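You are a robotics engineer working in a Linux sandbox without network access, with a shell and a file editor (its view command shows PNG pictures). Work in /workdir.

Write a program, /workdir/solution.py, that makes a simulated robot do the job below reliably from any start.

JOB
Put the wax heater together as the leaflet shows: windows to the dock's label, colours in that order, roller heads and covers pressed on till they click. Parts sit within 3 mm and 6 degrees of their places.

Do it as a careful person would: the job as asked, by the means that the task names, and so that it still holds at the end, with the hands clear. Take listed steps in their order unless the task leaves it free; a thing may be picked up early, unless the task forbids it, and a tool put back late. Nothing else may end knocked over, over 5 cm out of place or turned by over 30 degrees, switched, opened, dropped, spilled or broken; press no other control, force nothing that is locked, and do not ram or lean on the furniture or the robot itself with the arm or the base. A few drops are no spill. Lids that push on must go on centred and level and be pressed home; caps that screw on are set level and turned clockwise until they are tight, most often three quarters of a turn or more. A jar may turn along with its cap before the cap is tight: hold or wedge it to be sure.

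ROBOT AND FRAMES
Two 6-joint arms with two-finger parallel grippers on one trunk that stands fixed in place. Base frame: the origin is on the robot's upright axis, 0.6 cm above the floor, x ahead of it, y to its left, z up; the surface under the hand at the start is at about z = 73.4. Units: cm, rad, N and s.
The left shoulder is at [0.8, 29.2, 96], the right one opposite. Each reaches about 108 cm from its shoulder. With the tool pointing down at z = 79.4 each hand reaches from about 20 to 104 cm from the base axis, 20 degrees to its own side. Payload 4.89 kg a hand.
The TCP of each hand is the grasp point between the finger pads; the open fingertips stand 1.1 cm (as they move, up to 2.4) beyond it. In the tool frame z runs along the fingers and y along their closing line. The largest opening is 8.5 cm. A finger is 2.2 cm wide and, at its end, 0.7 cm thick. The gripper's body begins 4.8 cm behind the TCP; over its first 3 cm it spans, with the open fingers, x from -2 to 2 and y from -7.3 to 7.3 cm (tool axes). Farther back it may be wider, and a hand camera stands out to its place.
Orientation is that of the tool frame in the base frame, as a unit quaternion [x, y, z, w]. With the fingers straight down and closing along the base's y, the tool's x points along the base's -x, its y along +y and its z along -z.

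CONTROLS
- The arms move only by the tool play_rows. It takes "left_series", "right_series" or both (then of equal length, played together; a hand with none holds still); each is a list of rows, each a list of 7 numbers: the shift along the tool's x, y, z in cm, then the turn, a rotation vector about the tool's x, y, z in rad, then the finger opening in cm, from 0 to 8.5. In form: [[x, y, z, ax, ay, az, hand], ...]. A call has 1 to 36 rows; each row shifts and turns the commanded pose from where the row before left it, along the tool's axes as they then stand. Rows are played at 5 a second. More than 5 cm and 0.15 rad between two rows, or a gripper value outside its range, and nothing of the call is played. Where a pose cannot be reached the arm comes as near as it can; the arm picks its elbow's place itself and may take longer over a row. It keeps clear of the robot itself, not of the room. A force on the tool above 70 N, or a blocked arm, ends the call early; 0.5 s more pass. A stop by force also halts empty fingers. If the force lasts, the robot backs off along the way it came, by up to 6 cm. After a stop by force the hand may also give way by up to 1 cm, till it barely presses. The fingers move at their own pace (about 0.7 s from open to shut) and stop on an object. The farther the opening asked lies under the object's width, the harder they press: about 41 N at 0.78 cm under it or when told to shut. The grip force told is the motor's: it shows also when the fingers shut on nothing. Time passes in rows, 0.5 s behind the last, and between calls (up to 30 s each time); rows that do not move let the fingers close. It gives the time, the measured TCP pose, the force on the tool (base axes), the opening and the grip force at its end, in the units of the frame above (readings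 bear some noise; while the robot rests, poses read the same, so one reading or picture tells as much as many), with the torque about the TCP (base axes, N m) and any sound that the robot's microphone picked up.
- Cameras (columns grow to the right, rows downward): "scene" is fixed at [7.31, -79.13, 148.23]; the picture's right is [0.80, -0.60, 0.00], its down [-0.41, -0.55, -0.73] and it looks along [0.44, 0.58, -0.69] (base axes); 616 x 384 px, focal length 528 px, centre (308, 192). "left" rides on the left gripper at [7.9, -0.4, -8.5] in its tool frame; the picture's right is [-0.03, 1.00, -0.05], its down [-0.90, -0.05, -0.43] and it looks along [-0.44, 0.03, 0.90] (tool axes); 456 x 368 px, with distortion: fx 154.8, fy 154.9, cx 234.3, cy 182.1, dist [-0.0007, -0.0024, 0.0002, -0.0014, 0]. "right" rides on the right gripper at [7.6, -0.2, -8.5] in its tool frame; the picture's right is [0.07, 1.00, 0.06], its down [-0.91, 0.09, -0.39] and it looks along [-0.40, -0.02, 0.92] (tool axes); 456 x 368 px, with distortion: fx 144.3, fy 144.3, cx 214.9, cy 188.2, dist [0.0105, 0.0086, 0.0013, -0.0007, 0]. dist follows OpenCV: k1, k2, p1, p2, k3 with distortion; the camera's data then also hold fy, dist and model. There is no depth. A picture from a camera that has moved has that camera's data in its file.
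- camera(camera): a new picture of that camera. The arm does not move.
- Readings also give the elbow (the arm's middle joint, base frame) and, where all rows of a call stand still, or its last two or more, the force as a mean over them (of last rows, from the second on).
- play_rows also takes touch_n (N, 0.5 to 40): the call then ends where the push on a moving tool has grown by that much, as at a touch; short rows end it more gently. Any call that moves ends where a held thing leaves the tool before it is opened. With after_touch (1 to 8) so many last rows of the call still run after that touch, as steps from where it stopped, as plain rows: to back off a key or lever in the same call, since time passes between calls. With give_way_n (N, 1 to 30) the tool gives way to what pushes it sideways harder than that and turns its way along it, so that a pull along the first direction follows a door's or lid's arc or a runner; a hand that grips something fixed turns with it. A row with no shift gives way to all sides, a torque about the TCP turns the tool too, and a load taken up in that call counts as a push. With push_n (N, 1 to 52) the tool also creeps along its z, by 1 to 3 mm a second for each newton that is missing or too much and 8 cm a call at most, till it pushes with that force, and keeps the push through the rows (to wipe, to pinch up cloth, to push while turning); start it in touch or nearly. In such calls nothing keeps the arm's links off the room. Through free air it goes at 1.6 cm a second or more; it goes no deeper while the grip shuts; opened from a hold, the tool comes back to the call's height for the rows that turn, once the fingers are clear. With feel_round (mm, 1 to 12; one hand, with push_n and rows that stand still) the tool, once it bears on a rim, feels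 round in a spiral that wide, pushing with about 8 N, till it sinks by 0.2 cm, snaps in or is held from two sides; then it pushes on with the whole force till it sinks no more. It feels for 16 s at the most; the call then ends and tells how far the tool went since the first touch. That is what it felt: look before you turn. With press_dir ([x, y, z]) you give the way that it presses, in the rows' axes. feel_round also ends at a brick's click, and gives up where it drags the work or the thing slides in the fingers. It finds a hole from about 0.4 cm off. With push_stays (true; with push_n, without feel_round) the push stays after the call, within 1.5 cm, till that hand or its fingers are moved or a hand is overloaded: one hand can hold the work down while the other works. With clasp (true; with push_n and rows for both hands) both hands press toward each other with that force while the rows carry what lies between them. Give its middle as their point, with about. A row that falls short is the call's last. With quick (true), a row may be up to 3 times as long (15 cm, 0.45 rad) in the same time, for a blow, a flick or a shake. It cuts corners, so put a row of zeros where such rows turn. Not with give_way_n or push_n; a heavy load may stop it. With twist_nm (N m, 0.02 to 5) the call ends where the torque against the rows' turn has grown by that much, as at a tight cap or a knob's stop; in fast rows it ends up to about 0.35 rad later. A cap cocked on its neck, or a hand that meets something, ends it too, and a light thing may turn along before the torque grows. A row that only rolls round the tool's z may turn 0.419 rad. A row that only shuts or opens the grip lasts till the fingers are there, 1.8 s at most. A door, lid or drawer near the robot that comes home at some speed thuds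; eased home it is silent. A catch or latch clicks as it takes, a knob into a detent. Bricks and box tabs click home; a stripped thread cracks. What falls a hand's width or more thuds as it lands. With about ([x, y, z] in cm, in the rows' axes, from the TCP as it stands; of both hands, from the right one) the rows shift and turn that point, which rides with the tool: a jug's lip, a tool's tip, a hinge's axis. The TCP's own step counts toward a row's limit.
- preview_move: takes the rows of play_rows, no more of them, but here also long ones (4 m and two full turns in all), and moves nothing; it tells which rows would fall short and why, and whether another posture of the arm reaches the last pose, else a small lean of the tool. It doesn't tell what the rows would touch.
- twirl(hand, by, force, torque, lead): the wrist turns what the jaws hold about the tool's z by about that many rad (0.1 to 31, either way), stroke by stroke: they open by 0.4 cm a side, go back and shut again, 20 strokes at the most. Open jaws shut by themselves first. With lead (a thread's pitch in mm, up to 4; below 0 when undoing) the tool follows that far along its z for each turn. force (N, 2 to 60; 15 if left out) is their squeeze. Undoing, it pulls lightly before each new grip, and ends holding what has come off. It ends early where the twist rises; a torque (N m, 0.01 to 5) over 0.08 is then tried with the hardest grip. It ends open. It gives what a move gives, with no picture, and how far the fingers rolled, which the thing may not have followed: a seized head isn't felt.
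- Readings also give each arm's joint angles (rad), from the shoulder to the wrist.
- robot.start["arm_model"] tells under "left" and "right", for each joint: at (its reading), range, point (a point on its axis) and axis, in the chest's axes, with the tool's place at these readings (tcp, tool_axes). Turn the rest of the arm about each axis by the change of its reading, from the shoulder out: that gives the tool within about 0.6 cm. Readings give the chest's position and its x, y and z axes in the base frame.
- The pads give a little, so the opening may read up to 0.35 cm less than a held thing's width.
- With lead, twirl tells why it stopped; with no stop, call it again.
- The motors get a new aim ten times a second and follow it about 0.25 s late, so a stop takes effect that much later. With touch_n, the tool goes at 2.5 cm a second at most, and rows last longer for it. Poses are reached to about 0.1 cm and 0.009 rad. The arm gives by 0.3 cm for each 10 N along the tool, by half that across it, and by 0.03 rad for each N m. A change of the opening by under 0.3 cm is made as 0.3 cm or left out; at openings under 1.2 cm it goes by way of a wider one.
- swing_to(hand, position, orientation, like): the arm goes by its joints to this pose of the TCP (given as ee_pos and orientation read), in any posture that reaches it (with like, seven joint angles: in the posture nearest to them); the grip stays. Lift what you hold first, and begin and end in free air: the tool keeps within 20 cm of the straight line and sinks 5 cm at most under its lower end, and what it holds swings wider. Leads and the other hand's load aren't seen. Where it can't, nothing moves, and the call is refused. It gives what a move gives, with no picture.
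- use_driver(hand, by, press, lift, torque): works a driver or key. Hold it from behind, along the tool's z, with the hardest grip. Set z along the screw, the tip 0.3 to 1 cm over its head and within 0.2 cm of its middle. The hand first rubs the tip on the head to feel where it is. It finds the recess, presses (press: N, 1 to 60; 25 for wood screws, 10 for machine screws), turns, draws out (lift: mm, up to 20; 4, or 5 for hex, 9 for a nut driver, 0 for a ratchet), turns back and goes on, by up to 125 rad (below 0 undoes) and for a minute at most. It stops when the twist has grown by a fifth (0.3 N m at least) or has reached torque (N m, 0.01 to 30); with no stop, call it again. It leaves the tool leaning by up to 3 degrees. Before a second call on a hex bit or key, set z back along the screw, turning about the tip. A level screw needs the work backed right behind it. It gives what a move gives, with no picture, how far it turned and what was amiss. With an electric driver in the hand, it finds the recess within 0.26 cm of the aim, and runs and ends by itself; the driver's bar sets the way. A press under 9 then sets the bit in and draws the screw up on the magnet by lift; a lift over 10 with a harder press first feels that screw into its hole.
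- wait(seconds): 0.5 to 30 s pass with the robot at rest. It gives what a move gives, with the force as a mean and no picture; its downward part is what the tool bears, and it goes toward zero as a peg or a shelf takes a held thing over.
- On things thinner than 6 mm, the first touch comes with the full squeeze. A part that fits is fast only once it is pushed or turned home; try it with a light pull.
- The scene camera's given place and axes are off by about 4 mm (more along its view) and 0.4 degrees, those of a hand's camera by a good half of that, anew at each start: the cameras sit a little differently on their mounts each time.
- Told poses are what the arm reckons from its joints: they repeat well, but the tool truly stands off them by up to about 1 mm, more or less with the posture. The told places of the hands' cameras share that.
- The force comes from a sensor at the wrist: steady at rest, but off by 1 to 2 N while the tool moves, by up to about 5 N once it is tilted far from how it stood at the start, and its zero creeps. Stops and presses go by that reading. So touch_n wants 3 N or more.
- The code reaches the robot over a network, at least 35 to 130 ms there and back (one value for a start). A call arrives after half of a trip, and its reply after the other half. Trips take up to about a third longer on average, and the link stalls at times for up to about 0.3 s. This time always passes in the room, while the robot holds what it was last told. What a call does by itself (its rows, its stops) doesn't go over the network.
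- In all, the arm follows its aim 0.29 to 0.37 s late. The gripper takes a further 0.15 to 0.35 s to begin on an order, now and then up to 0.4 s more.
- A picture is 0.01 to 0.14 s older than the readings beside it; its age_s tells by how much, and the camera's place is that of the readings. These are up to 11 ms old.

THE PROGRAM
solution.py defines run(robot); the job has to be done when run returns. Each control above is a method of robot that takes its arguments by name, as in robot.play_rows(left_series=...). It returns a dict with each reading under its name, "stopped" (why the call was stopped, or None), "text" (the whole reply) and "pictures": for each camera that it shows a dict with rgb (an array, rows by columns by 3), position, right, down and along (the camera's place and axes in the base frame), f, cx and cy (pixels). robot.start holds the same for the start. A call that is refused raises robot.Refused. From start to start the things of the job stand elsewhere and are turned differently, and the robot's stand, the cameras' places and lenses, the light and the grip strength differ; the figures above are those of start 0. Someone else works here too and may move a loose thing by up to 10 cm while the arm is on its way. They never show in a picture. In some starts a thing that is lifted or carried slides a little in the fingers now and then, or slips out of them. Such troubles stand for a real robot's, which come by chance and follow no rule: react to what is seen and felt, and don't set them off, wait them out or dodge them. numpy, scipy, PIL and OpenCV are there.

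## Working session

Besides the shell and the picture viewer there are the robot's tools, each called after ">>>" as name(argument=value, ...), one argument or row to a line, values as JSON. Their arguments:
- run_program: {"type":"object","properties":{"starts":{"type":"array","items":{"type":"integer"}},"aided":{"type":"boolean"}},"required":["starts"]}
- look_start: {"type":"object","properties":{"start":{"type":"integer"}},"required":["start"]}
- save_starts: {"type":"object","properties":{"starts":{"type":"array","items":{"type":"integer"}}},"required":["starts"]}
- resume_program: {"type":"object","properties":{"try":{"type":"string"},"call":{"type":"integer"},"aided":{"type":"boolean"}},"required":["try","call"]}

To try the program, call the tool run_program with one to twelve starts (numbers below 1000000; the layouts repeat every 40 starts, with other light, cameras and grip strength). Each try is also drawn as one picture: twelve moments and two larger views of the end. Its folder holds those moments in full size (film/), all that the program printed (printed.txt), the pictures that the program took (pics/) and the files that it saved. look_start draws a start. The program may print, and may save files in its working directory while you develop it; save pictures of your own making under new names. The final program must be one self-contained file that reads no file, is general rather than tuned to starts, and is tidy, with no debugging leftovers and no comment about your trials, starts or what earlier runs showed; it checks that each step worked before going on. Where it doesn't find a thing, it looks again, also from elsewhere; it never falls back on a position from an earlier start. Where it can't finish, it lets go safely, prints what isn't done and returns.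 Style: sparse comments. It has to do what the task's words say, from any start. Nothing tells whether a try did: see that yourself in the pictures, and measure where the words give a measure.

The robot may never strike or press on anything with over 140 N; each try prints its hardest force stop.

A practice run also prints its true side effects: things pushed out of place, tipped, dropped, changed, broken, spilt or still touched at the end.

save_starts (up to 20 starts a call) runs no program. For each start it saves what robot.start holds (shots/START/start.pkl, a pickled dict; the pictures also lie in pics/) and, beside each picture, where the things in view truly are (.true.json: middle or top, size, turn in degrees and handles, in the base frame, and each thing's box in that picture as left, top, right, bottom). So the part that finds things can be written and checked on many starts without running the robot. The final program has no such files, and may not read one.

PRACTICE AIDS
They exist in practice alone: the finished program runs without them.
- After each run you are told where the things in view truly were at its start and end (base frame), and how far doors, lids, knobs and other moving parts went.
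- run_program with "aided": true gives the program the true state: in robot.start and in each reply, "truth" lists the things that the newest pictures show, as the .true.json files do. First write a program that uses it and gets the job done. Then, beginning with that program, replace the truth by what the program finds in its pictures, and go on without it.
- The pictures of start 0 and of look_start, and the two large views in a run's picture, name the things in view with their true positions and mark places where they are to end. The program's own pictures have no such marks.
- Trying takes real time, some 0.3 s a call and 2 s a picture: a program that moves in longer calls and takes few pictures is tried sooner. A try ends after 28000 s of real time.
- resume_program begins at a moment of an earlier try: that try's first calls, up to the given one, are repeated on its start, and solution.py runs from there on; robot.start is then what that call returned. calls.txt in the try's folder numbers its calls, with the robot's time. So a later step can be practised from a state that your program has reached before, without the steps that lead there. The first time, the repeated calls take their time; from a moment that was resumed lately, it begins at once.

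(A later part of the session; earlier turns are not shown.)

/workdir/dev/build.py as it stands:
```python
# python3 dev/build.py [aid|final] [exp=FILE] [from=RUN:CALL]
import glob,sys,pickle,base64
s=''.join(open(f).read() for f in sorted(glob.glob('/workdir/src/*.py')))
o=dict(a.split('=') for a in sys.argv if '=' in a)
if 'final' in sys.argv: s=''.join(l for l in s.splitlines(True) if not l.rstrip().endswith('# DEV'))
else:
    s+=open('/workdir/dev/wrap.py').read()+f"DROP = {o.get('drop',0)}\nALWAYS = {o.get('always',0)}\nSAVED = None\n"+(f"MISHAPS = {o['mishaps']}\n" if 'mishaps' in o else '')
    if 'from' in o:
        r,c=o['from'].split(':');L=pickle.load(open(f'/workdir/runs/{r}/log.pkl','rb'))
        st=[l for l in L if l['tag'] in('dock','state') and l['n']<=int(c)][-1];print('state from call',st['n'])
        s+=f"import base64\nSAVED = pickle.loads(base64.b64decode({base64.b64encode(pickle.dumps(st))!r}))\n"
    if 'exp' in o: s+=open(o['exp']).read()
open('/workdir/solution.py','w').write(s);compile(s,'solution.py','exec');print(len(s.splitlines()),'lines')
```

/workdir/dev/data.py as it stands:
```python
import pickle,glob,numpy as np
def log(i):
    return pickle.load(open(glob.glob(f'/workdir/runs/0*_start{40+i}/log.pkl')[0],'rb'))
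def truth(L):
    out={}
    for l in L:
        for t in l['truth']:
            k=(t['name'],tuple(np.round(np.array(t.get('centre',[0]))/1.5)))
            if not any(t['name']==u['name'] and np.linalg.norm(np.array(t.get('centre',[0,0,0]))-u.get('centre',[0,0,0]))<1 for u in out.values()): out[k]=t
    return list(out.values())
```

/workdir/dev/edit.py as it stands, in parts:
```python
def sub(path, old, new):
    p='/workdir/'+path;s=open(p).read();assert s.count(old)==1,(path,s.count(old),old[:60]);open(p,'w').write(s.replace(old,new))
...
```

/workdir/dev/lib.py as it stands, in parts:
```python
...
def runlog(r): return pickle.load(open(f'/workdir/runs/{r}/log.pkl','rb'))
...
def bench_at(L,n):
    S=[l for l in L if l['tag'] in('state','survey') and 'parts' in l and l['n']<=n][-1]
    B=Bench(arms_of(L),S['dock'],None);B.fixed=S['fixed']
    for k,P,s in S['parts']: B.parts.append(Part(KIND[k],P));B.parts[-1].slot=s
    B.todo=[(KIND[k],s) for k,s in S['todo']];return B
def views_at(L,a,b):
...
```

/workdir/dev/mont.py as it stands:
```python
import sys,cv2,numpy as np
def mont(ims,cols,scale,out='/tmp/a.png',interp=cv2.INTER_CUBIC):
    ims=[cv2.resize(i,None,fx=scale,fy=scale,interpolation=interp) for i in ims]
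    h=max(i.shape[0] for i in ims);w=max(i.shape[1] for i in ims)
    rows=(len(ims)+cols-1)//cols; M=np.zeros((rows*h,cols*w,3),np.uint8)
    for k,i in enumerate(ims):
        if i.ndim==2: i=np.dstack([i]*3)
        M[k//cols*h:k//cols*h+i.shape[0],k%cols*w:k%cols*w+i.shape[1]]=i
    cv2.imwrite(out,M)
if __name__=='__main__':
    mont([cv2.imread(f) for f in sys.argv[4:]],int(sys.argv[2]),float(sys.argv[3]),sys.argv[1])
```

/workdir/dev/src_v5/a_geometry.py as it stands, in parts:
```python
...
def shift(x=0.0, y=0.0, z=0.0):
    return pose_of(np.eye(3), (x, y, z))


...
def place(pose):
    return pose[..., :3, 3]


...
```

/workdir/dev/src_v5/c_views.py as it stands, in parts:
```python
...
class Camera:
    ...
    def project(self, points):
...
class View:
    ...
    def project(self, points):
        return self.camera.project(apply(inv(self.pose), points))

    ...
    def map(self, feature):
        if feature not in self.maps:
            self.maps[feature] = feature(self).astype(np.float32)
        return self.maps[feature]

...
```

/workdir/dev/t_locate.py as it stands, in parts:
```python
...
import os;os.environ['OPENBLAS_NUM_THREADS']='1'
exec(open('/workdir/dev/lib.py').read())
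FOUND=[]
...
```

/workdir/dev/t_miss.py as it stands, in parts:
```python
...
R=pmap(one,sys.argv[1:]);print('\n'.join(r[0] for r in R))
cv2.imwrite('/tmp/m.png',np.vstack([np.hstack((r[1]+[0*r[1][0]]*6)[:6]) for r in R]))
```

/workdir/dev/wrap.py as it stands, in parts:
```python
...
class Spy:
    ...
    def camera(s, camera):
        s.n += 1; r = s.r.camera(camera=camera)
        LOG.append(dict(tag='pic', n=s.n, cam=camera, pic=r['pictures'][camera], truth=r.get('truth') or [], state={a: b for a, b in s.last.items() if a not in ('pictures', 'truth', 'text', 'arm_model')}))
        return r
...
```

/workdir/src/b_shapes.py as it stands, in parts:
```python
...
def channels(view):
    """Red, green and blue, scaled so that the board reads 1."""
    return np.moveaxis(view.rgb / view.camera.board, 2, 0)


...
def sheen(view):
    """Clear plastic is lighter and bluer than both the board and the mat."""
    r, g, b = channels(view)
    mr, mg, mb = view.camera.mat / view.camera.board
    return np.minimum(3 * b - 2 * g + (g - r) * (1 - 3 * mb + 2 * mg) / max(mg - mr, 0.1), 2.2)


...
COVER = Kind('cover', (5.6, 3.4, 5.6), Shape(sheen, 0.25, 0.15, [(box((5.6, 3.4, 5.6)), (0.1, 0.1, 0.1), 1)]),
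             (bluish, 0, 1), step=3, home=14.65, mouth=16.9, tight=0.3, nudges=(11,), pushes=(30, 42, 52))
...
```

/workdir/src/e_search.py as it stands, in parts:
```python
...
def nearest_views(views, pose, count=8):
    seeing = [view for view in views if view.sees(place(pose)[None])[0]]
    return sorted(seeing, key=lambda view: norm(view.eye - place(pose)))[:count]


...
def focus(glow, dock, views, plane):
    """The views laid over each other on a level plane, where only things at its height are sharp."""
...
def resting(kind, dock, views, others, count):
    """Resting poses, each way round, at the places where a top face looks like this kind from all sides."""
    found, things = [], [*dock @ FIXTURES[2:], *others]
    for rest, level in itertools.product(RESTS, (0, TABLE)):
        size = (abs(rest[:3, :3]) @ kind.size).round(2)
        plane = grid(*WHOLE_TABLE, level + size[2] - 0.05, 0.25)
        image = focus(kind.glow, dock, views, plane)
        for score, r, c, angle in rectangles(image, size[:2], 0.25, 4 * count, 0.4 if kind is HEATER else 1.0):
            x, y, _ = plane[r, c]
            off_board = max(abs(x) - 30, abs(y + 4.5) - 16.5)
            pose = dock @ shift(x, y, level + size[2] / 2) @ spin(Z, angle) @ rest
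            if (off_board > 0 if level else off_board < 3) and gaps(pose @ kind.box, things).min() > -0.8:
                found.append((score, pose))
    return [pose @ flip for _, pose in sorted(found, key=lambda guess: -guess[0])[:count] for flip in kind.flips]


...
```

```bash
cd /workdir && cat dev/t_locate.py; cat > /tmp/w.py <<'E'
exec(open('/workdir/dev/lib.py').read())
L=runlog('032_start1006');V=views_at(L,73,97);B=bench_at(L,97)
P=B.dock@shift(53.1,4.9,.5)
def usual(a): return cv2.medianBlur(np.clip(60*a+128,0,255).astype('u1'),71)/np.float32(60)-128/60
def bl2(view):
    r, g, b = (cv2.GaussianBlur(channel, (0, 0), 1.0) for channel in channels(view))
    mr, mg, mb = view.camera.mat / view.camera.board
    tint = b - g + (g - r) * (mg - mb) / max(mg - mr, 0.1)
    wood=np.minimum(usual(tint)+.1,0)
    return np.minimum(0.7 + 10 * (tint-.85*wood), 1.5 * (view.map(sheen) - 0.9-1.3*wood))
rows=[]
for v in nearest_views(V,P,2):
    f=lambda a:np.repeat((a.clip(0,1)*255).astype('u1')[...,None],3,2)
    rows.append(np.hstack([v.raw[...,::-1].astype('u1'),f(sheen(v)/2.2),f(bl2(v))]))
    c=v.project(place(P)[None])[0].astype(int);print(channels(v)[:,c[1],c[0]],v.camera.mat/v.camera.board)
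cv2.imwrite('/tmp/m.png',np.vstack(rows))
E
python3 /tmp/w.py
```

```text
# replay surveys: python3 dev/t_locate.py 'glob' | RUN:CALL ...
import os;os.environ['OPENBLAS_NUM_THREADS']='1'
exec(open('/workdir/dev/lib.py').read())
FOUND=[]
def note(tag,*a,**k): FOUND.append(a)
def truth_at(L,n,cnt):
    T={}
    for p in [p for p in L if p['tag']=='pic' and p['n']<=n][-cnt:]:
        for t in p['truth']:
            if t['name'] in NAMES.values() and not any(k[0]==t['name'] and norm(np.subtract(k[1:],t['centre']))<.6 for k in T): T[(t['name'],*t['centre'])]=t
    return T
def fresh(r,L,n):
    B=bench_at(L,n)
    if r<'018': B.fixed[-3]=leaflet_box(B.dock,views_at(L,3,[l['n'] for l in L if l['tag']=='dock'][0]))
    return B
def cases(g):
    for r in sorted(glob.glob('/workdir/runs/'+g)):
        L=runlog(r[14:]);S=[l for l in L if l['tag']=='survey'];last=None
        for a,b in zip(S[1:],S[2:]+[None]):
            if b and b['a'][1]>a['a'][1]+6 and b['n']-a['n']<45: continue
            T=set(truth_at(L,a['n'],a['a'][1]))
            if last is None or any(min(norm(np.subtract(k[1:],j[1:])) for j in last)>1 for k in T): yield f"{r[14:]}:{a['n']}"
            last=T
def one(c):
    r,n=c.split(':');n=int(n);L=runlog(r);S=[l for l in L if l['tag']=='survey' and l['n']<=n][-1];cnt=S['a'][1]
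    first=[p['n'] for p in L if p['tag']=='pic' and p['n']<=n][-cnt]
    B=fresh(r,L,n);V=views_at(L,first,n);T=list(truth_at(L,n,cnt).values());del L;t0=time.time();FOUND.clear()
    sure=B.locate(B.todo,V);I=inv(B.dock);o=[]
    o+=[] if sure else ['unsure'];sh={id(p):tuple(map(float,f[1::2])) for p,f in zip(B.loose(),FOUND)}
    for p in B.parts:
        m=[t for t in T if t['name']==NAMES[p.kind] and norm(place(p.pose)-t['centre'])<.8]
        if m: T.remove(m[0])
        elif p.slot is None: o.append(f"PHANTOM {p.kind.name} {place(I@p.pose).round(1)} {sh[id(p)]}")
    o+=[f"missed {t['name'][-9:]} {apply(I,np.array(t['centre'])).round(1)} {t['tilt']}" for t in T]
    return f"{c} v{cnt} {time.time()-t0:.0f}s "+'; '.join(o)
if __name__=='__main__':
    C=sum([[a] if ':' in a else list(cases(a)) for a in sys.argv[1:]],[])
    R=pmap(one,C);print(len(R),'cases');print('\n'.join(x for x in R if not x.endswith('s ')))
[1.82 1.7  1.63] [0.89 1.29 1.08]
[2.21 2.1  1.98] [0.89 1.29 1.08]
```

View /tmp/m.png

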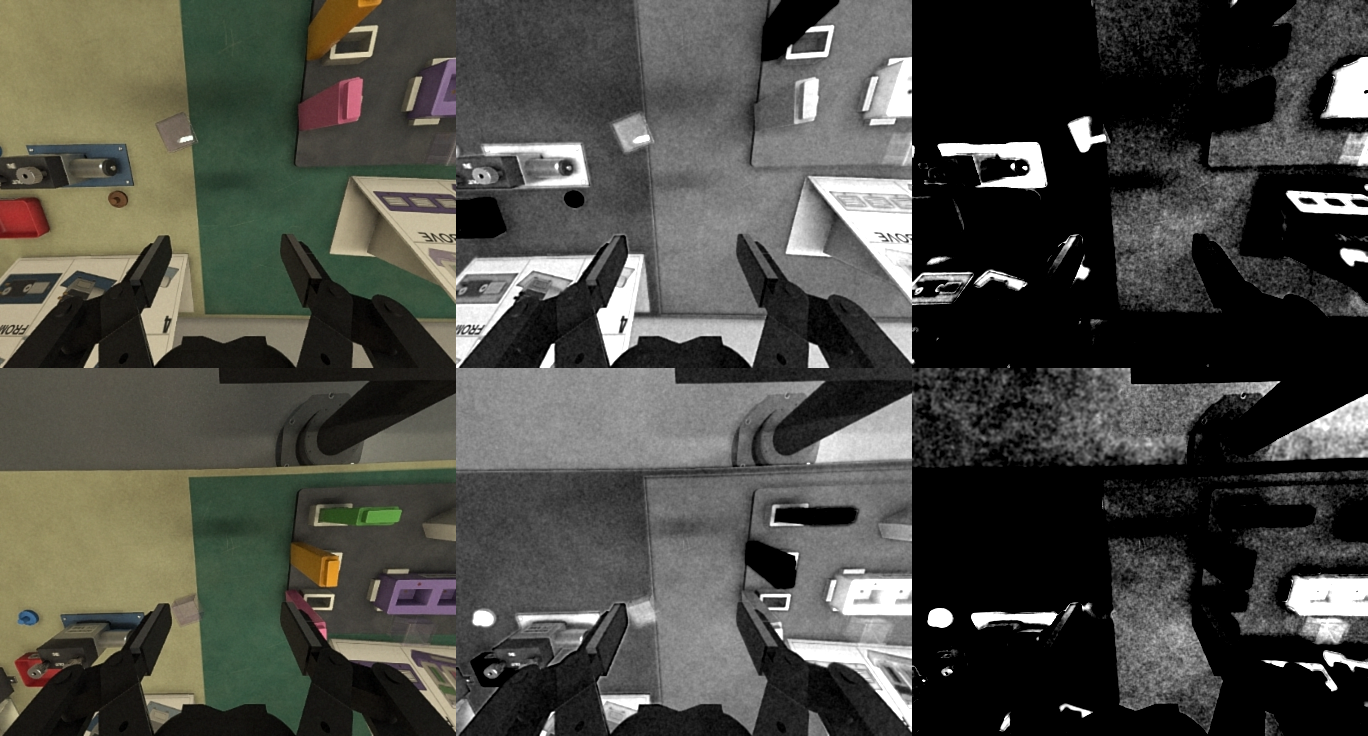

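```bash
cd /workdir && cp -r src dev/src_v6 && cat > /tmp/e.py <<'E'
import sys;sys.path.insert(0,'dev')
from edit import *
sub('src/e_search.py',"""        image = focus(kind.glow, dock, views, plane)
        for score""","""        image = focus(kind.glow, dock, views, plane)
        if kind is COVER:
            bare = plane[..., 0] > 50
            image[bare] = focus((sheen, 0.9, 1.4), dock, views, plane[bare][None])[0]
        for score""")
E
python3 /tmp/e.py; python3 dev/t_locate.py 032_start1006:97 032_start1006:475 032_start1006:624 032_start1006:48 032_start1026:60 032_start1036:60;  grep -n "def sample" -A8 src/c_views.py
```

```text
6 cases
032_start1036:60 v20 21s PHANTOM roller head [-32.4  -8.8   0.2] (0.55,); missed ller head [-31.6  -8.6   0.4] 71
5:def sample(image, pixels):
6-    """The image at an array of pixel positions."""
7-    flat = pixels.reshape(-1, 2).astype(np.float32)
8-    padded = np.resize(flat, (len(flat) // 512 + 1, 512, 2))
9-    values = cv2.remap(image, padded, None, cv2.INTER_LINEAR, borderMode=cv2.BORDER_REPLICATE)
10-    return values.reshape(-1, *image.shape[2:])[:len(flat)].reshape(pixels.shape[:-1] + image.shape[2:])
11-
12-
13-def grid(xs, ys, z, step):
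```

```bash
cd /workdir && sed -n 1,122p src/f_arms.py; sed -n 172,400p src/f_arms.py
```

```text
# ---------------------------------------------------------------- arms

TRUNK = np.array([span((-20, 17), (-58, 58), (60, 81)), span((-15, 6), (-12, 12), (81, 150))]
                 + [box((14, 14, 24), (6, y, 91)) for y in (-42, 42)])
OPEN = 8.5
HOVER = 3.5


class Arm:
    """Where one arm's links are for a pose, or an array of poses, of its tool."""

    def __init__(self, hand, eye):
        self.hand, self.eye = hand, eye
        self.sign = 1 if hand == 'left' else -1
        self.base, self.offset = np.array([6, 42 * self.sign, 96.0]), -13.4 * self.sign
        self.park = shift(42, 58 * self.sign, 112) @ spin(Z, 23 * self.sign) @ spin(Y, 180)
        self.grippers, self.neighbour = {}, None

    def mind(self, other, tool, *loads):
        """Keep clear of the other arm, whose tool stands in this pose."""
        self.neighbour = grown([*tool @ other.gripper(OPEN), *other.links(tool)[0], *loads], 2)

    def gripper(self, opening):
        if opening not in self.grippers:
            camera = box((8.6, 5.6, 7.4), self.eye + (-0.8, 0, -2.1))
            self.grippers[opening] = np.array([*gripper_boxes(opening), camera])
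        return self.grippers[opening]

    def wrist(self, origin, z):
        """The wrist's centre, the normal of the arm's plane and the middle wrist axis."""
        centre = origin - 24.2 * z
        dx, dy, _ = (centre - self.base).T
        pan = np.arctan2(dy, dx) - np.arcsin(self.offset / np.maximum(np.hypot(dx, dy), 13.4))
        normal = np.array([-np.sin(pan), np.cos(pan), 0 * pan]).T
        return centre, normal, cross(z, normal)

    def stance(self, tool):
        """Place, lean and wrist roll: six numbers that the arm can change evenly."""
        x, y, z = (tool[..., :3, k] for k in range(3))
        zero = -self.wrist(place(tool), z)[2]
        roll = np.arctan2(-dot(zero, y), dot(zero, x))
        return np.concatenate([place(tool), z[..., :2] / np.sinc(tilt(tool) / np.pi)[..., None], roll[..., None]], -1)

    def tool(self, stance):
        origin, lean, roll = np.split(stance, [3, 5], -1)
        angle = norm(lean, axis=-1, keepdims=True)
        z = np.concatenate([lean * np.sinc(angle / np.pi), -np.cos(angle)], -1)
        zero = -unit(self.wrist(origin, z)[2])
        x = zero * np.cos(roll) + cross(z, zero) * np.sin(roll)
        return frames(x, cross(z, x), z, origin)

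    def links(self, tool):
        """Boxes of the wrist housings, forearm and upper arm, and the distance from shoulder to wrist.

        That distance is infinite where the arm can't take the pose.
        """
        centre, normal, axis = self.wrist(place(tool), tool[..., :3, 2])
        bend, axis = norm(axis, axis=-1), unit(axis)
        knee, aside = centre - 10 * axis, self.offset * normal
        out = knee - aside - self.base
        stretch = norm(out, axis=-1)
        along = (stretch ** 2 + 42.5 ** 2 - 39.2 ** 2)[..., None] / (2 * stretch[..., None])
        elbow = self.base + along * unit(out) + np.sqrt(abs(42.5 ** 2 - along ** 2)) * cross(unit(out), normal)
        boxes = rod(np.array([centre, knee, knee - aside, elbow + aside]),
                    np.array([knee, knee - aside, elbow, self.base + aside]), np.array([normal, axis, normal, normal]),
                    np.reshape([4.3, 5, 5, 6], (4,) + (1,) * centre.ndim))
        fine = ((bend > 0.4) & (dot(axis, tool[..., :3, 0]) < 0.98) & (stretch < 79.7)
                & (dot(out, cross(normal, Z)) > 14) & (norm((centre - self.base)[..., :2], axis=-1) > 24))
        return np.moveaxis(boxes, 0, -3), np.where(fine, stretch, np.inf)

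    def stretch(self, tool):
        return self.links(tool)[1]

    def hand_boxes(self, tool, opening, load):
        own = self.gripper(opening)
        return tool[..., None, :, :] @ [own[0] if load is None else load, *own]

    def clearance(self, tool, opening, obstacles, load=None):
        """The least room around fingers, arm and load; coarse parts count as nearer."""
        links, stretch = self.links(tool)
        hand = self.hand_boxes(tool, opening, load)
        moving = np.concatenate([hand, links[..., :3, :, :]], -3)
        margins = np.repeat([0, 0.4, 1.3, 2.3], [7, hand.shape[-3] - 7, 1, 2])
        gap = gaps(moving, obstacles).min(-1)
        room = np.maximum(gap - margins, np.minimum(gap - margins / 2, -0.05)).min(-1)
        forearm, upper_arm = links[..., 2:3, :, :], links[..., 3:, :, :]
        pairs = ((hand[..., -7:, :, :], forearm, 1), (moving[..., :-1, :, :], upper_arm, 2.6),
                 (moving, [*TRUNK, *self.neighbour], 1), (upper_arm, self.neighbour, 1))
        apart = np.all([gaps(first, second).min((-1, -2)) > margin for first, second, margin in pairs], 0)
        return np.where(np.isfinite(stretch) & apart, room, -np.inf)

    def length(self, start, goal):
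        return duration(self.stance(goal) - self.stance(start))


def duration(change):
    """About how many rows a change of stance takes at full speed."""
    return np.maximum(norm(change[..., :3], axis=-1) / 4.5, norm(change[..., 3:], axis=-1) / 0.14)


def stopovers(first, last, count=260):
    """Stances strewn around and above the straight way between two stances, many of them more upright."""
    rng = np.random.default_rng(0)
    stances = first + rng.choice([0, 0, 0.25, 0.5, 0.75, 1, 1], (count, 3)).repeat([3, 2, 1], 1) * (last - first)
    stances[:, :2] += rng.normal(size=(count, 2)) * rng.choice([0, 5, 10, 16], (count, 1))
    stances[:, 2] = min(first[2], last[2]) + 2 + rng.random(count) ** 1.7 * (abs(last[2] - first[2]) + 22)
    stances[::3, 3:5] = rng.normal(0, 0.15, stances[::3, 3:5].shape)
    return stances


def passing(nodes, stance):
    """How closely, from 0 to 1, the leg between each two nodes passes a stance."""
    points = (nodes - stance) / (6, 6, 3, 0.3, 0.3, 0.8)
    inner = points @ points.T
    own = np.diag(inner)[:, None]
    length = own + own.T - 2 * inner + 1e-9
    share = np.clip((own - inner) / length, 0, 1)
    return np.exp(2 * share * (own - inner) - own - share ** 2 * length)


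            if tolls.max() > max(tight[a], tight[b]) + 3:
                cost += 0.15 * total[last] * ~checked * passing(nodes, stances[tolls == tolls.max()].mean(0))
    return None


def strayed(tool, aim):
    """Whether a tool that was to go straight down has been forced aside, as by a part that tips."""
    return norm(place(tool - aim)[:2]) > 0.65


class Trouble(Exception):
    """A step did not work out."""


class Lost(Trouble):
    """Things may no longer be where they were seen."""


class Rig:
    """The robot's controls, in poses."""

    def __init__(self, robot):
        self.robot, self.state, self.clicked = robot, robot.start, False
        self.arms, self.cameras, self.asked = [], {}, dict.fromkeys(HANDS, OPEN)
        for hand in HANDS:
            picture = self.robot.camera(camera=hand)['pictures'][hand]
            self.cameras[hand] = Camera(picture)
            self.arms.append(Arm(hand, apply(inv(self.tool(hand)), np.array(picture['position']))))
        for arm, other in itertools.permutations(self.arms):
            arm.mind(other, other.park)

    def tool(self, hand):
        axes = Rotation.from_quat(self.state[hand + '_orientation']).as_matrix()
        return pose_of(axes, self.state[hand + '_ee_pos'])

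    def opening(self, hand):
        return float(np.clip(self.state[hand + '_opening'], 0, OPEN))

    def force(self, hand):
        return np.array(self.state[hand + '_ft_force'])

    def look(self, hand):
        picture = self.robot.camera(camera=hand)['pictures'][hand]
        return View(self.cameras[hand], picture, self.tool(hand), self.opening(hand))

    def play(self, hand, steps, **options):
        """Play rows of shifts and turns; gives why they stopped, or None."""
        rows = [[*map(float, step), float(self.asked[hand])] for step in steps]
        for first in range(0, len(rows), 36):
            try:
                self.state = self.robot.play_rows(**{hand + '_series': rows[first:first + 36]}, **options)
            except self.robot.Refused as refusal:
                raise Trouble(refusal) from None
            self.clicked |= bool(re.search('heard.*(snap|click)', self.state['text']))
            if self.state['stopped']:
                break
        return self.state['stopped']

    def grip(self, hand, opening):
        self.asked[hand] = opening
        self.play(hand, np.zeros((1, 6)))
        return self.opening(hand)

    def weigh(self, hand):
        self.play(hand, np.zeros((6, 6)))
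        return -self.state.get(hand + '_mean force', self.force(hand))[2]

    def legs(self, arm, waypoints):
        """Rows for each leg of a way, easing in and out."""
        start = self.tool(arm.hand)
        for goal in waypoints:
            if arm.length(start, goal) < 0.005:
                continue
            first, last = arm.stance(start), arm.stance(goal)
            for count in itertools.count(int(duration(last - first)) + 3):
                pace = np.minimum(np.minimum(np.arange(count), np.arange(count)[::-1]) + 0.7, 2.5)
                poses = arm.tool(first + np.outer(np.r_[0, pace].cumsum() / pace.sum(), last - first))
                steps = np.array([np.r_[place(step), turn_vector(step)] for step in inv(poses[:-1]) @ poses[1:]])
                if norm(steps[:, :3], axis=1).max() < 4.9 and norm(steps[:, 3:], axis=1).max() < 0.148:
                    break
                if count > 150:
                    raise Trouble('the wrist would have to flip over')
            yield list(steps)
            start = goal

    def follow(self, arm, waypoints):
        """Move through free air, and check that the tool arrived."""
        steps = sum(self.legs(arm, waypoints), [])
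        for _ in range(3):
            stopped = self.play(arm.hand, steps + [np.zeros(6)])
            if stopped or norm(self.force(arm.hand)) > 15:
                raise Lost(stopped or 'the tool met something')
            left = arm.length(self.tool(arm.hand), waypoints[-1])
            if left < 0.2 and norm(place(self.tool(arm.hand)) - place(waypoints[-1])) < 0.25:
                return
            if left > 2:
                break
            steps = sum(self.legs(arm, waypoints[-1:]), [])
        raise Trouble('the arm fell short')

    def give_way(self, arm):
        """Yield to whatever pushes on the tool."""
        for _ in range(8):
            if norm(self.force(arm.hand)) > 9:
                self.play(arm.hand, [np.r_[0.4 * unit(self.force(arm.hand)) @ self.tool(arm.hand)[:3, :3], 0, 0, 0]])

    def probe(self, hand, goal, force, step=0.4):
        """Move straight and slowly until the goal or a touch; tells whether it touched."""
        move = inv(self.tool(hand)) @ goal
        count = min(int(max(norm(place(move)) / step, norm(turn_vector(move)) / 0.03)) + 1, 36)
        stopped = self.play(hand, [np.r_[place(move), turn_vector(move)] / count] * count, touch_n=force)
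        if stopped and 'left the tool' in stopped:
            raise Lost(stopped)
        return bool(stopped)

    def press(self, hand, force, floor):
        """Push straight down for as long as the tool keeps sinking toward the height `floor`."""
        start = self.tool(hand)
        while True:
            before = self.tool(hand)
            self.play(hand, np.zeros((5, 6)), push_n=force, press_dir=[float(v) for v in -before[2, :3]])
            if strayed(self.tool(hand), start) and not self.clicked:
                raise Lost('the push went astray')
            if not floor + 0.2 < self.tool(hand)[2, 3] < before[2, 3] - 0.4:
                return
```

```bash
cd /workdir && python3 dev/build.py from=032_start1006:597
```

```text
state from call 597
2035 lines
```

>>> resume_program(
  try="runs/032_start1006",
  call=597,
  aided=true,
)

```text
start 1006: the program ran to its end; ended at 1620 s after 83 calls; force stops 0; side effects: none; picture: runs/033_start1006/film.png
truly, at the start (base frame, cm): cartridge heater middle [38.6, -13.3, 79.7], turned 122.0 degrees; yellow wax cartridge middle [44.7, -39.2, 80.0], turned 5.0 degrees; cartridge heater middle [32.0, 23.2, 78.5], turned -46.0 degrees; pink wax cartridge middle [55.7, -39.0, 80.0], turned -170.0 degrees; cartridge heater middle [57.1, 18.9, 79.7], turned 58.0 degrees; green wax cartridge middle [37.0, -34.7, 80.0], turned 91.0 degrees; roller head middle [40.6, 24.2, 74.3], turned -161.0 degrees; dust cover middle [35.1, -0.3, 76.1], turned 86.0 degrees; roller head middle [61.0, 9.5, 75.5], turned -73.0 degrees; dust cover middle [53.7, -28.3, 76.1], turned 93.0 degrees; roller head middle [35.8, 7.9, 75.5], turned 12.0 degrees; dust cover middle [61.6, -13.3, 76.1], turned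 -89.0 degrees; heater dock middle [52.4, -9.8, 76.2], turned -89.0 degrees; wax heater leaflet middle [77.5, -7.2, 86.4], turned -92.0 degrees; black job board middle [47.9, -9.9, 74.9], turned -89.0 degrees
truly, at the end (base frame, cm): cartridge heater middle [52.4, -9.7, 80.9], turned -89.0 degrees; yellow wax cartridge middle [52.3, -2.2, 83.6], turned 91.0 degrees; cartridge heater middle [52.3, -2.2, 80.9], turned -89.0 degrees; pink wax cartridge middle [52.5, -9.7, 83.6], turned -89.0 degrees; cartridge heater middle [52.5, -17.4, 80.9], turned -89.0 degrees; green wax cartridge middle [52.6, -17.3, 83.6], turned 91.0 degrees; roller head middle [52.3, -2.2, 89.8], turned 91.0 degrees; dust cover middle [52.4, -9.7, 89.0], turned 91.0 degrees; roller head middle [52.6, -17.3, 89.9], turned 91.0 degrees; dust cover middle [52.5, -17.4, 89.0], turned 92.0 degrees; roller head middle [52.5, -9.7, 89.8], turned 91.0 degrees; dust cover middle [52.3, -2.2, 89.0], turned 91.0 degrees
clock 1619.4 real 1289 cpu 15 3 TROUBLE no part for this step is in sight
```

```bash
cd /workdir && cut -c1-140 runs/033_start1006/notes.txt | head -30; python3 dev/build.py
```

```text
3 dock 
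3 state 1
3 TROUBLE no part for this step is in sight
30 survey 1 12
30 found cover 0.5 | true-est [-0.27 -0.27 -0.01] yaw -89.4 tilt 90/90
30 state 1
40 inspect cover 4 0.61 0.0 | true-est [0.25 0.05 0.04] yaw 89.8 tilt 90/94
46 inspect cover 7 0.45 0.0 | true-est [ 0.04 -0.02 -0.01] yaw 88.9 tilt 90/90
46 MOVE cover 0.25
48 hover cover 0.41 right z 15 15 6.2 | true-est [ 0.04 -0.02 -0.01] yaw 88.9 tilt 90/90
56 released cover | true-est [-0.07  0.01 -0.01] yaw 89.6 tilt 90/90
56 state 1
64 inspect cover 4 0.64 1.51 | true-est [-0.02 -0.01 -0.01] yaw 0.2 tilt 90/90
66 hover cover 0.42 right x 30 60 4.9 | true-est [-0.02 -0.01 -0.01] yaw 0.2 tilt 90/90
71 carried cover 5.59 0.73 0.3 | true-est [-0.    0.05 -0.06] yaw 0.5 tilt 0/0
73   over [ 0.05 -0.    8.59] [-2.7, -2.7, -0.7] False 
74   mouth [ 0.02 -0.05  4.46] [-2.1, -3.6, -0.2] False 
75   lower [ 0.01 -0.12  0.12] [-2.3, -3.3, 3.1] False 
76   press [-0.   -0.21 -0.02] [-3.1, -2.0, 30.4] True 
80 released cover | true-est [-0.03 -0.03 -0.06] yaw 0.6 tilt 0/0
2033 lines
```

>>> run_program(
  starts=[113,114,115,116,117,118,119,120,121,122],
  aided=true,
)

```text
start 113: the program ran to its end; ended at 2647 s after 1123 calls; force stops 0; side effects: none; picture: runs/034_start113/film.png
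truly, at the start (base frame, cm): cartridge heater middle [44.1, 18.7, 79.6], turned -118.0 degrees; yellow wax cartridge middle [83.7, -34.9, 79.9], turned -25.0 degrees; cartridge heater middle [50.8, -14.3, 80.8], turned 140.0 degrees; pink wax cartridge middle [82.8, -25.2, 81.1], turned 121.0 degrees; cartridge heater middle [58.5, 18.8, 80.8], turned -27.0 degrees; green wax cartridge middle [76.6, -43.6, 75.5], turned 54.0 degrees; roller head middle [61.5, 25.5, 76.7], turned -69.0 degrees; dust cover middle [51.6, -4.8, 77.2], turned -124.0 degrees; roller head middle [38.9, 9.4, 76.7], turned -84.0 degrees; dust cover middle [79.3, -19.1, 77.2], turned -153.0 degrees; roller head middle [83.2, -8.8, 76.7], turned 123.0 degrees; dust cover middle [75.3, 1.2, 77.2], turned -53.0 degrees; black job board middle [64.7, -7.4, 76.0], turned -59.0 degrees; heater dock middle [68.6, -5.1, 77.3], turned -59.0 degrees; towel middle [72.4, 39.1, 76.8], its own corners [[79.4, 47.2, 76.6], [81.1, 36.6, 74.6], [80.8, 37.8, 75.2], [60.9, 46.8, 75.4]], 23% lying open
truly, at the end (base frame, cm): cartridge heater middle [72.5, -11.7, 82.0], turned -59.0 degrees; yellow wax cartridge middle [64.7, 1.5, 84.7], turned -59.0 degrees; cartridge heater middle [64.7, 1.4, 82.0], turned -59.0 degrees; pink wax cartridge middle [68.7, -5.1, 84.7], turned 121.0 degrees; cartridge heater middle [68.7, -5.1, 82.0], turned -59.0 degrees; green wax cartridge middle [72.6, -11.7, 84.8], turned 121.0 degrees; roller head middle [64.6, 32.0, 75.5], turned 101.0 degrees; dust cover middle [51.6, -4.8, 77.2], turned -124.0 degrees; roller head middle [64.8, 1.5, 91.0], turned 121.0 degrees; dust cover middle [79.3, -19.1, 77.2], turned -153.0 degrees; roller head middle [68.7, -5.2, 91.0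], turned 121.0 degrees; dust cover middle [62.6, -22.5, 77.2], turned -59.0 degrees
Not done: roller head 3, cover 2, cover 1, cover 3
clock 2647.4 real 2672 cpu 570 141 TROUBLE stopped in row 9 (right hand): the hel 185 TROUBLE stopped in row 16 (right hand): the he 358 TROUBLE stopped in row 8 (right hand): the hel

start 114: the program ran to its end; ended at 1451 s after 634 calls; force stops 0; side effects: none; picture: runs/034_start114/film.png
truly, at the start (base frame, cm): cartridge heater middle [52.5, 26.8, 80.1], turned 107.0 degrees; yellow wax cartridge middle [52.5, -23.2, 80.4], turned 82.0 degrees; cartridge heater middle [50.8, 11.0, 80.1], turned -52.0 degrees; pink wax cartridge middle [61.4, -24.5, 80.4], turned 82.0 degrees; cartridge heater middle [60.6, 34.5, 78.9], turned 13.0 degrees; green wax cartridge middle [63.7, -33.0, 79.2], turned -86.0 degrees; roller head middle [74.1, 24.4, 76.0], turned 56.0 degrees; dust cover middle [45.0, 3.4, 76.5], turned -97.0 degrees; roller head middle [74.5, 5.7, 76.0], turned 119.0 degrees; dust cover middle [68.2, -19.2, 76.5], turned -96.0 degrees; roller head middle [74.9, 16.2, 76.0], turned 61.0 degrees; dust cover middle [52.9, -14.5, 76.5], turned 11.0 degrees; towel middle [93.3, 32.3, 76.1], its own corners [[103.8, 34.2, 75.9], [98.6, 24.9, 73.9], [99.0, 26.0, 74.5], [89.2, 45.5, 74.7]], 23% lying open; wax heater leaflet middle [89.2, -8.5, 86.9], turned -104.0 degrees; heater dock middle [62.7, 0.1, 76.6], turned -98.0 degrees; black job board middle [58.3, 0.7, 75.3], turned -98.0 degrees
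truly, at the end (base frame, cm): cartridge heater middle [63.8, 7.7, 81.3], turned -98.0 degrees; yellow wax cartridge middle [63.8, 7.6, 84.0], turned 82.0 degrees; cartridge heater middle [61.8, -7.5, 81.3], turned -98.0 degrees; pink wax cartridge middle [62.7, 0.1, 84.0], turned 82.0 degrees; cartridge heater middle [62.7, 0.1, 81.3], turned -98.0 degrees; green wax cartridge middle [61.7, -7.4, 84.0], turned -98.0 degrees; roller head middle [62.7, 0.1, 90.3], turned 82.0 degrees; dust cover middle [61.8, -7.5, 89.4], turned -98.0 degrees; roller head middle [63.8, 7.6, 90.3], turned 82.0 degrees; dust cover middle [63.8, 7.7, 89.4], turned 82.0 degrees; roller head middle [61.8, -7.4, 90.4], turned 82.0 degrees; dust cover middle [62.7, 0.1, 89.4], turned 82.0 degrees; pump head middle [63.0, -78.5, 80.4], turned -98.0 degrees
clock 1450.5 real 1580 cpu 124 233 TROUBLE the roller head has been moved 376 TROUBLE the cover has been moved 458 TROUBLE the cover is not home

start 115: the program ran to its end; ended at 1016 s after 420 calls; force stops 0; side effects: none; picture: runs/034_start115/film.png
truly, at the start (base frame, cm): cartridge heater middle [53.2, 14.7, 80.7], turned -95.0 degrees; yellow wax cartridge middle [75.6, -45.4, 75.3], turned -170.0 degrees; cartridge heater middle [62.9, 21.7, 80.7], turned -27.0 degrees; pink wax cartridge middle [88.9, -15.3, 81.0], turned 80.0 degrees; cartridge heater middle [72.5, 30.3, 79.5], turned -102.0 degrees; green wax cartridge middle [85.7, -26.4, 81.0], turned 105.0 degrees; roller head middle [85.0, 6.0, 76.5], turned 98.0 degrees; dust cover middle [88.1, -35.8, 76.4], turned 142.0 degrees; roller head middle [64.1, -12.5, 76.5], turned 95.0 degrees; dust cover middle [64.6, 9.4, 77.1],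 turned -44.0 degrees; roller head middle [81.4, 22.9, 76.5], turned -13.0 degrees; dust cover middle [81.5, -19.9, 77.1], turned -86.0 degrees; black job board middle [73.4, -4.3, 75.9], turned -76.0 degrees; heater dock middle [77.7, -3.2, 77.2], turned -76.0 degrees
truly, at the end (base frame, cm): cartridge heater middle [77.7, -3.1, 81.9], turned -76.0 degrees; pink wax cartridge middle [77.7, -3.1, 84.6], turned 105.0 degrees; cartridge heater middle [79.6, -10.5, 81.9], turned -75.0 degrees; green wax cartridge middle [79.6, -10.5, 84.6], turned 104.0 degrees; dust cover middle [79.6, -10.5, 90.0], turned 104.0 degrees; roller head middle [77.7, -3.1, 90.8], turned 105.0 degrees; dust cover middle [77.7, -3.1, 90.0], turned 105.0 degrees; roller head middle [79.6, -10.5, 90.8], turned 104.0 degrees; dust cover middle [75.9, 4.2, 90.0], turned 104.0 degrees
clock 1016.1 real 1172 cpu 77

start 116: the program ran to its end; ended at 1117 s after 457 calls; force stops 0; side effects: none; picture: runs/034_start116/film.png
truly, at the start (base frame, cm): cartridge heater middle [64.8, 21.9, 81.4], turned -63.0 degrees; yellow wax cartridge middle [55.7, -7.7, 81.7], turned 67.0 degrees; cartridge heater middle [80.8, 24.0, 81.4], turned -2.0 degrees; pink wax cartridge middle [60.7, -28.4, 76.0], turned 132.0 degrees; cartridge heater middle [76.7, 32.0, 81.4], turned 89.0 degrees; green wax cartridge middle [60.0, -13.1, 81.7], turned 77.0 degrees; roller head middle [54.0, 13.1, 77.2], turned -107.0 degrees; dust cover middle [56.0, 4.8, 77.8], turned -87.0 degrees; roller head middle [53.5, 21.3, 77.2], turned 178.0 degrees; dust cover middle [75.7, -9.5, 77.8], turned 43.0 degrees; roller head middle [70.3, 42.1, 76.5], turned 3.0 degrees; dust cover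 middle [82.7, 10.4, 77.8], turned -147.0 degrees; heater dock middle [72.0, 9.4, 77.9], turned -102.0 degrees; black job board middle [67.6, 10.3, 76.6], turned -102.0 degrees
truly, at the end (base frame, cm): cartridge heater middle [72.0, 9.4, 82.6], turned -102.0 degrees; yellow wax cartridge middle [73.6, 16.7, 85.3], turned -102.0 degrees; cartridge heater middle [73.6, 16.8, 82.6], turned -102.0 degrees; pink wax cartridge middle [72.0, 9.4, 85.3], turned -102.0 degrees; cartridge heater middle [70.5, 2.0, 82.6], turned -102.0 degrees; green wax cartridge middle [70.5, 2.0, 85.3], turned 78.0 degrees; roller head middle [70.5, 2.0, 91.6], turned 78.0 degrees; dust cover middle [73.6, 16.8, 90.7], turned 78.0 degrees; roller head middle [71.9, 9.4, 91.6], turned 78.0 degrees; dust cover middle [72.0, 9.4, 90.7], turned 78.0 degrees; roller head middle [73.6, 16.7, 91.5], turned 78.0 degrees; dust cover middle [70.5, 2.0, 90.7], turned 78.0 degrees; pump head middle [66.3, -69.0, 81.7], turned -102.0 degrees
clock 1116.6 real 1232 cpu 74 227 TROUBLE the roller head is not where it was se

start 117: the program ran to its end; ended at 968 s after 394 calls; force stops 0; side effects: none; picture: runs/034_start117/film.png
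truly, at the start (base frame, cm): cartridge heater middle [74.1, 26.2, 79.7], turned -80.0 degrees; yellow wax cartridge middle [65.2, -35.5, 78.8], turned 68.0 degrees; cartridge heater middle [89.1, 5.5, 79.7], turned -122.0 degrees; pink wax cartridge middle [74.7, -29.0, 80.0], turned 76.0 degrees; cartridge heater middle [84.2, 23.8, 79.7], turned 55.0 degrees; green wax cartridge middle [83.9, -23.4, 80.0], turned 83.0 degrees; roller head middle [81.8, 11.9, 75.5], turned 177.0 degrees; dust cover middle [66.6, -15.8, 76.1], turned 180.0 degrees; roller head middle [64.7, -2.6, 75.5], turned -21.0 degrees; dust cover middle [66.2, 5.9, 76.1], turned 23.0 degrees; roller head middle [57.7, -12.0, 75.5], turned 3.0 degrees; dust cover middle [84.8, -11.3, 76.1], turned -129.0 degrees; black job board middle [74.3, -3.7, 74.9], turned -104.0 degrees; heater dock middle [78.6, -4.8, 76.2], turned -104.0 degrees
truly, at the end (base frame, cm): cartridge heater middle [80.5, 2.6, 80.9], turned -104.0 degrees; yellow wax cartridge middle [80.6, 2.6, 83.6], turned 76.0 degrees; cartridge heater middle [78.7, -4.7, 80.9], turned -104.0 degrees; pink wax cartridge middle [78.8, -4.8, 83.6], turned 76.0 degrees; cartridge heater middle [76.8, -12.1, 80.9], turned -104.0 degrees; green wax cartridge middle [76.7, -12.1, 83.6], turned 76.0 degrees; roller head middle [80.6, 2.6, 89.9], turned 77.0 degrees; dust cover middle [80.5, 2.6, 89.0], turned 76.0 degrees; roller head middle [78.8, -4.8, 89.9], turned 76.0 degrees; dust cover middle [78.7, -4.7, 89.0], turned 76.0 degrees; roller head middle [76.7, -12.1, 89.9], turned 76.0 degrees; dust cover middle [76.8, -12.1, 89.0], turned 76.0 degrees
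clock 967.7 real 1103 cpu 60

start 118: the program ran to its end; ended at 1029 s after 416 calls; force stops 0; side effects: none; picture: runs/034_start118/film.png
truly, at the start (base frame, cm): cartridge heater middle [47.8, 27.3, 79.9], turned 37.0 degrees; yellow wax cartridge middle [41.3, -23.8, 80.2], turned 80.0 degrees; cartridge heater middle [66.7, 22.9, 79.9], turned 109.0 degrees; pink wax cartridge middle [48.4, -33.6, 79.0], turned -92.0 degrees; cartridge heater middle [59.2, 24.8, 79.9], turned 94.0 degrees; green wax cartridge middle [42.5, -17.5, 80.2], turned 35.0 degrees; roller head middle [40.3, 10.1, 75.7], turned -18.0 degrees; dust cover middle [32.7, -0.2, 76.3], turned 26.0 degrees; roller head middle [64.5, 5.3, 75.7], turned -136.0 degrees; dust cover middle [34.9, -31.1, 75.8], turned 38.0 degrees; roller head middle [49.2, 16.2, 75.7], turned 43.0 degrees; dust cover middle [59.6, -13.4, 76.3], turned 139.0 degrees; heater dock middle [52.4, -0.8, 76.4], turned -100.0 degrees; black job board middle [48.0, -0.1, 75.1], turned -100.0 degrees; wax heater leaflet middle [79.5, -5.1, 86.6], turned -96.0 degrees; towel middle [84.2, 30.2, 75.8], its own corners [[94.7, 31.8, 75.6], [89.1, 22.6, 73.7], [89.7, 23.7, 74.2], [80.5, 43.5, 74.5]], 23% lying open
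truly, at the end (base frame, cm): cartridge heater middle [52.4, -0.8, 81.1], turned -100.0 degrees; yellow wax cartridge middle [53.8, 6.7, 83.8], turned 80.0 degrees; cartridge heater middle [53.8, 6.6, 81.1], turned -100.0 degrees; pink wax cartridge middle [52.5, -0.8, 83.8], turned -100.0 degrees; cartridge heater middle [51.2, -8.3, 81.1], turned -100.0 degrees; green wax cartridge middle [51.1, -8.3, 83.8], turned 80.0 degrees; roller head middle [52.5, -0.8, 90.0], turned -100.0 degrees; dust cover middle [52.4, -0.8, 89.2], turned 80.0 degrees; roller head middle [53.8, 6.7, 90.1], turned 80.0 degrees; dust cover middle [51.2, -8.3, 89.2], turned -100.0 degrees; roller head middle [51.1, -8.3, 90.1], turned 80.0 degrees; dust cover middle [53.8, 6.6, 89.2], turned 80.0 degrees; pump head middle [49.9, -79.4, 80.2], turned -100.0 degrees
clock 1029.2 real 1202 cpu 66

start 119: the program ran to its end; ended at 1114 s after 470 calls; force stops 0; side effects: none; picture: runs/034_start119/film.png
truly, at the start (base frame, cm): cartridge heater middle [40.7, 12.1, 81.3], turned 164.0 degrees; yellow wax cartridge middle [46.0, -42.4, 80.4], turned 146.0 degrees; cartridge heater middle [34.5, 28.1, 76.5], turned 36.0 degrees; pink wax cartridge middle [36.7, -25.1, 81.6], turned -72.0 degrees; cartridge heater middle [57.6, 18.7, 81.3], turned 125.0 degrees; green wax cartridge middle [51.6, -34.3, 81.6], turned -91.0 degrees; roller head middle [37.3, -16.9, 77.1], turned -116.0 degrees; dust cover middle [32.9, -4.3, 77.7], turned -12.0 degrees; roller head middle [39.7, 3.1, 77.1], turned -77.0 degrees; dust cover middle [29.7, -15.5, 77.7], turned 95.0 degrees; roller head middle [61.3, -4.0, 77.1], turned -72.0 degrees; dust cover middle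 [53.8, -43.4, 76.5], turned -176.0 degrees; heater dock middle [50.4, -9.7, 77.8], turned -92.0 degrees; black job board middle [45.9, -9.6, 76.5], turned -92.0 degrees; wax heater leaflet middle [78.0, -19.0, 88.1], turned -90.0 degrees
truly, at the end (base frame, cm): cartridge heater middle [50.5, -9.7, 82.5], turned -92.0 degrees; yellow wax cartridge middle [50.7, -2.0, 85.2], turned 88.0 degrees; cartridge heater middle [50.3, -17.3, 82.5], turned -92.0 degrees; pink wax cartridge middle [50.5, -9.7, 85.2], turned -92.0 degrees; cartridge heater middle [50.7, -2.1, 82.5], turned -92.0 degrees; green wax cartridge middle [50.3, -17.2, 85.2], turned -92.0 degrees; roller head middle [50.7, -2.0, 91.5], turned 88.0 degrees; dust cover middle [50.5, -9.7, 90.6], turned -92.0 degrees; roller head middle [50.5, -9.7, 91.4], turned 87.0 degrees; dust cover middle [50.3, -17.3, 90.6], turned 88.0 degrees; roller head middle [50.3, -17.3, 91.5], turned 88.0 degrees; dust cover middle [50.7, -2.1, 90.6], turned 88.0 degrees
clock 1114.1 real 1248 cpu 73 224 TROUBLE stopped in row 5 (right hand): the hel 370 TROUBLE the cover has been moved

start 120: the program ran to its end; ended at 1431 s after 654 calls; force stops 0; side effects: none; picture: runs/034_start120/film.png
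truly, at the start (base frame, cm): cartridge heater middle [59.4, 2.5, 79.7], turned -46.0 degrees; yellow wax cartridge middle [39.0, -33.5, 80.0], turned 54.0 degrees; cartridge heater middle [56.6, 22.7, 79.7], turned -156.0 degrees; pink wax cartridge middle [53.8, -29.1, 80.0], turned 91.0 degrees; cartridge heater middle [49.8, 28.5, 78.5], turned 141.0 degrees; green wax cartridge middle [35.8, -29.8, 80.0], turned -88.0 degrees; roller head middle [37.7, 7.4, 75.6], turned 58.0 degrees; dust cover middle [32.3, -21.7, 76.1], turned 34.0 degrees; roller head middle [39.3, 15.9, 75.6], turned -78.0 degrees; dust cover middle [32.1, -37.0, 75.7], turned 177.0 degrees; roller head middle [33.2, 22.4, 75.6], turned -8.0 degrees; dust cover middle [36.9, -11.7, 76.1], turned 58.0 degrees; heater dock middle [50.8, -4.7, 76.2], turned -88.0 degrees; black job board middle [46.3, -4.9, 74.9], turned -88.0 degrees; towel middle [75.3, 32.3, 75.7], its own corners [[85.3, 36.1, 75.5], [81.7, 26.0, 73.5], [82.0, 27.1, 74.1], [68.9, 44.6, 74.3]], 23% lying open; wax heater leaflet middle [79.1, -14.7, 86.5], turned -87.0 degrees
truly, at the end (base frame, cm): cartridge heater middle [50.6, 2.9, 80.9], turned -88.0 degrees; yellow wax cartridge middle [50.6, 3.0, 83.6], turned -87.0 degrees; cartridge heater middle [50.9, -4.7, 80.9], turned -88.0 degrees; pink wax cartridge middle [50.9, -4.7, 83.6], turned 92.0 degrees; cartridge heater middle [51.1, -12.3, 80.9], turned -88.0 degrees; green wax cartridge middle [51.1, -12.3, 83.6], turned -88.0 degrees; roller head middle [51.1, -12.3, 89.9], turned 92.0 degrees; dust cover middle [50.6, 2.9, 89.0], turned 92.0 degrees; roller head middle [50.7, 3.0, 90.0], turned -88.0 degrees; dust cover middle [51.1, -12.3, 89.0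], turned -87.0 degrees; roller head middle [50.9, -4.7, 89.9], turned 92.0 degrees; dust cover middle [50.9, -4.7, 89.0], turned 93.0 degrees
clock 1431.3 real 1618 cpu 189 187 TROUBLE the green cartridge is not where it wa 247 TROUBLE the green cartridge is not where it wa 308 TROUBLE the green cartridge is not where it wa

start 121: the program ran to its end; ended at 1159 s after 484 calls; force stops 0; side effects: none; picture: runs/034_start121/film.png
truly, at the start (base frame, cm): cartridge heater middle [73.9, 24.9, 79.8], turned 56.0 degrees; yellow wax cartridge middle [93.9, -16.0, 80.1], turned 119.0 degrees; cartridge heater middle [59.4, 18.6, 79.8], turned 106.0 degrees; pink wax cartridge middle [90.8, -19.9, 80.1], turned -76.0 degrees; cartridge heater middle [64.5, 28.9, 79.8], turned 78.0 degrees; green wax cartridge middle [81.6, -32.6, 78.9], turned 89.0 degrees; roller head middle [86.6, 8.4, 75.6], turned 179.0 degrees; dust cover middle [60.5, 2.8, 76.2], turned 31.0 degrees; roller head middle [50.0, 25.0, 74.4], turned -59.0 degrees; dust cover middle [74.5, -10.0, 76.2], turned -64.0 degrees; roller head middle [85.6, -9.6, 75.6], turned -157.0 degrees; dust cover middle [64.4, 10.6, 76.2], turned 153.0 degrees; heater dock middle [79.9, 4.2, 76.3], turned -60.0 degrees; black job board middle [76.0, 2.0, 75.0], turned -60.0 degrees
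truly, at the end (base frame, cm): cartridge heater middle [83.7, -2.3, 81.0], turned -60.0 degrees; yellow wax cartridge middle [76.2, 10.9, 83.7], turned 120.0 degrees; cartridge heater middle [80.0, 4.4, 81.0], turned -60.0 degrees; pink wax cartridge middle [80.0, 4.4, 83.7], turned -59.0 degrees; cartridge heater middle [76.1, 10.9, 81.0], turned -60.0 degrees; green wax cartridge middle [83.8, -2.3, 83.7], turned 120.0 degrees; roller head middle [79.9, 4.3, 90.0], turned 120.0 degrees; dust cover middle [83.7, -2.3, 89.1], turned 121.0 degrees; roller head middle [83.7, -2.3, 90.0], turned 120.0 degrees; dust cover middle [76.1, 10.9, 89.1], turned 120.0 degrees; roller head middle [76.2, 10.9, 89.9], turned 121.0 degrees; dust cover middle [80.0, 4.4, 89.1], turned 120.0 degrees
clock 1158.5 real 1283 cpu 76 377 TROUBLE the cover has been moved

start 122: the program ran to its end; ended at 1116 s after 450 calls; force stops 0; side effects: none; picture: runs/034_start122/film.png
truly, at the start (base frame, cm): cartridge heater middle [44.3, -0.7, 79.6], turned 175.0 degrees; yellow wax cartridge middle [61.6, -39.7, 74.2], turned -180.0 degrees; cartridge heater middle [75.2, 10.9, 79.6], turned -97.0 degrees; pink wax cartridge middle [67.2, -38.3, 74.2], turned -174.0 degrees; cartridge heater middle [66.4, 32.8, 78.4], turned 131.0 degrees; green wax cartridge middle [45.2, -42.1, 74.2], turned -15.0 degrees; roller head middle [53.2, 29.0, 75.4], turned -48.0 degrees; dust cover middle [51.4, 13.0, 76.0], turned 162.0 degrees; roller head middle [68.1, -19.9, 75.4], turned 64.0 degrees; dust cover middle [48.7, -8.3, 77.1], turned 84.0 degrees; roller head middle [75.0, 26.4, 75.4], turned 111.0 degrees; dust cover middle [74.3, -22.8, 76.0], turned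 22.0 degrees; towel middle [91.8, 34.4, 75.6], its own corners [[102.0, 37.6, 75.3], [97.9, 27.7, 73.4], [98.2, 28.8, 74.0], [86.1, 47.0, 74.2]], 23% lying open; heater dock middle [65.3, -1.2, 76.1], turned -91.0 degrees; black job board middle [60.8, -1.1, 74.8], turned -91.0 degrees
truly, at the end (base frame, cm): cartridge heater middle [65.4, 6.4, 80.8], turned -91.0 degrees; yellow wax cartridge middle [65.5, 6.3, 83.5], turned -91.0 degrees; cartridge heater middle [65.3, -1.3, 80.8], turned -91.0 degrees; pink wax cartridge middle [65.3, -1.2, 83.5], turned 89.0 degrees; cartridge heater middle [65.1, -8.8, 80.8], turned -91.0 degrees; green wax cartridge middle [65.2, -8.8, 83.5], turned 89.0 degrees; roller head middle [65.3, -1.2, 89.8], turned 89.0 degrees; dust cover middle [65.4, 6.4, 88.9], turned 89.0 degrees; roller head middle [65.2, -8.8, 89.8], turned 89.0 degrees; dust cover middle [65.3, -1.3, 88.9], turned -91.0 degrees; roller head middle [65.4, 6.3, 89.8], turned 89.0 degrees; dust cover middle [65.1, -8.8, 88.9], turned 89.0 degrees
clock 1115.6 real 1246 cpu 85
```

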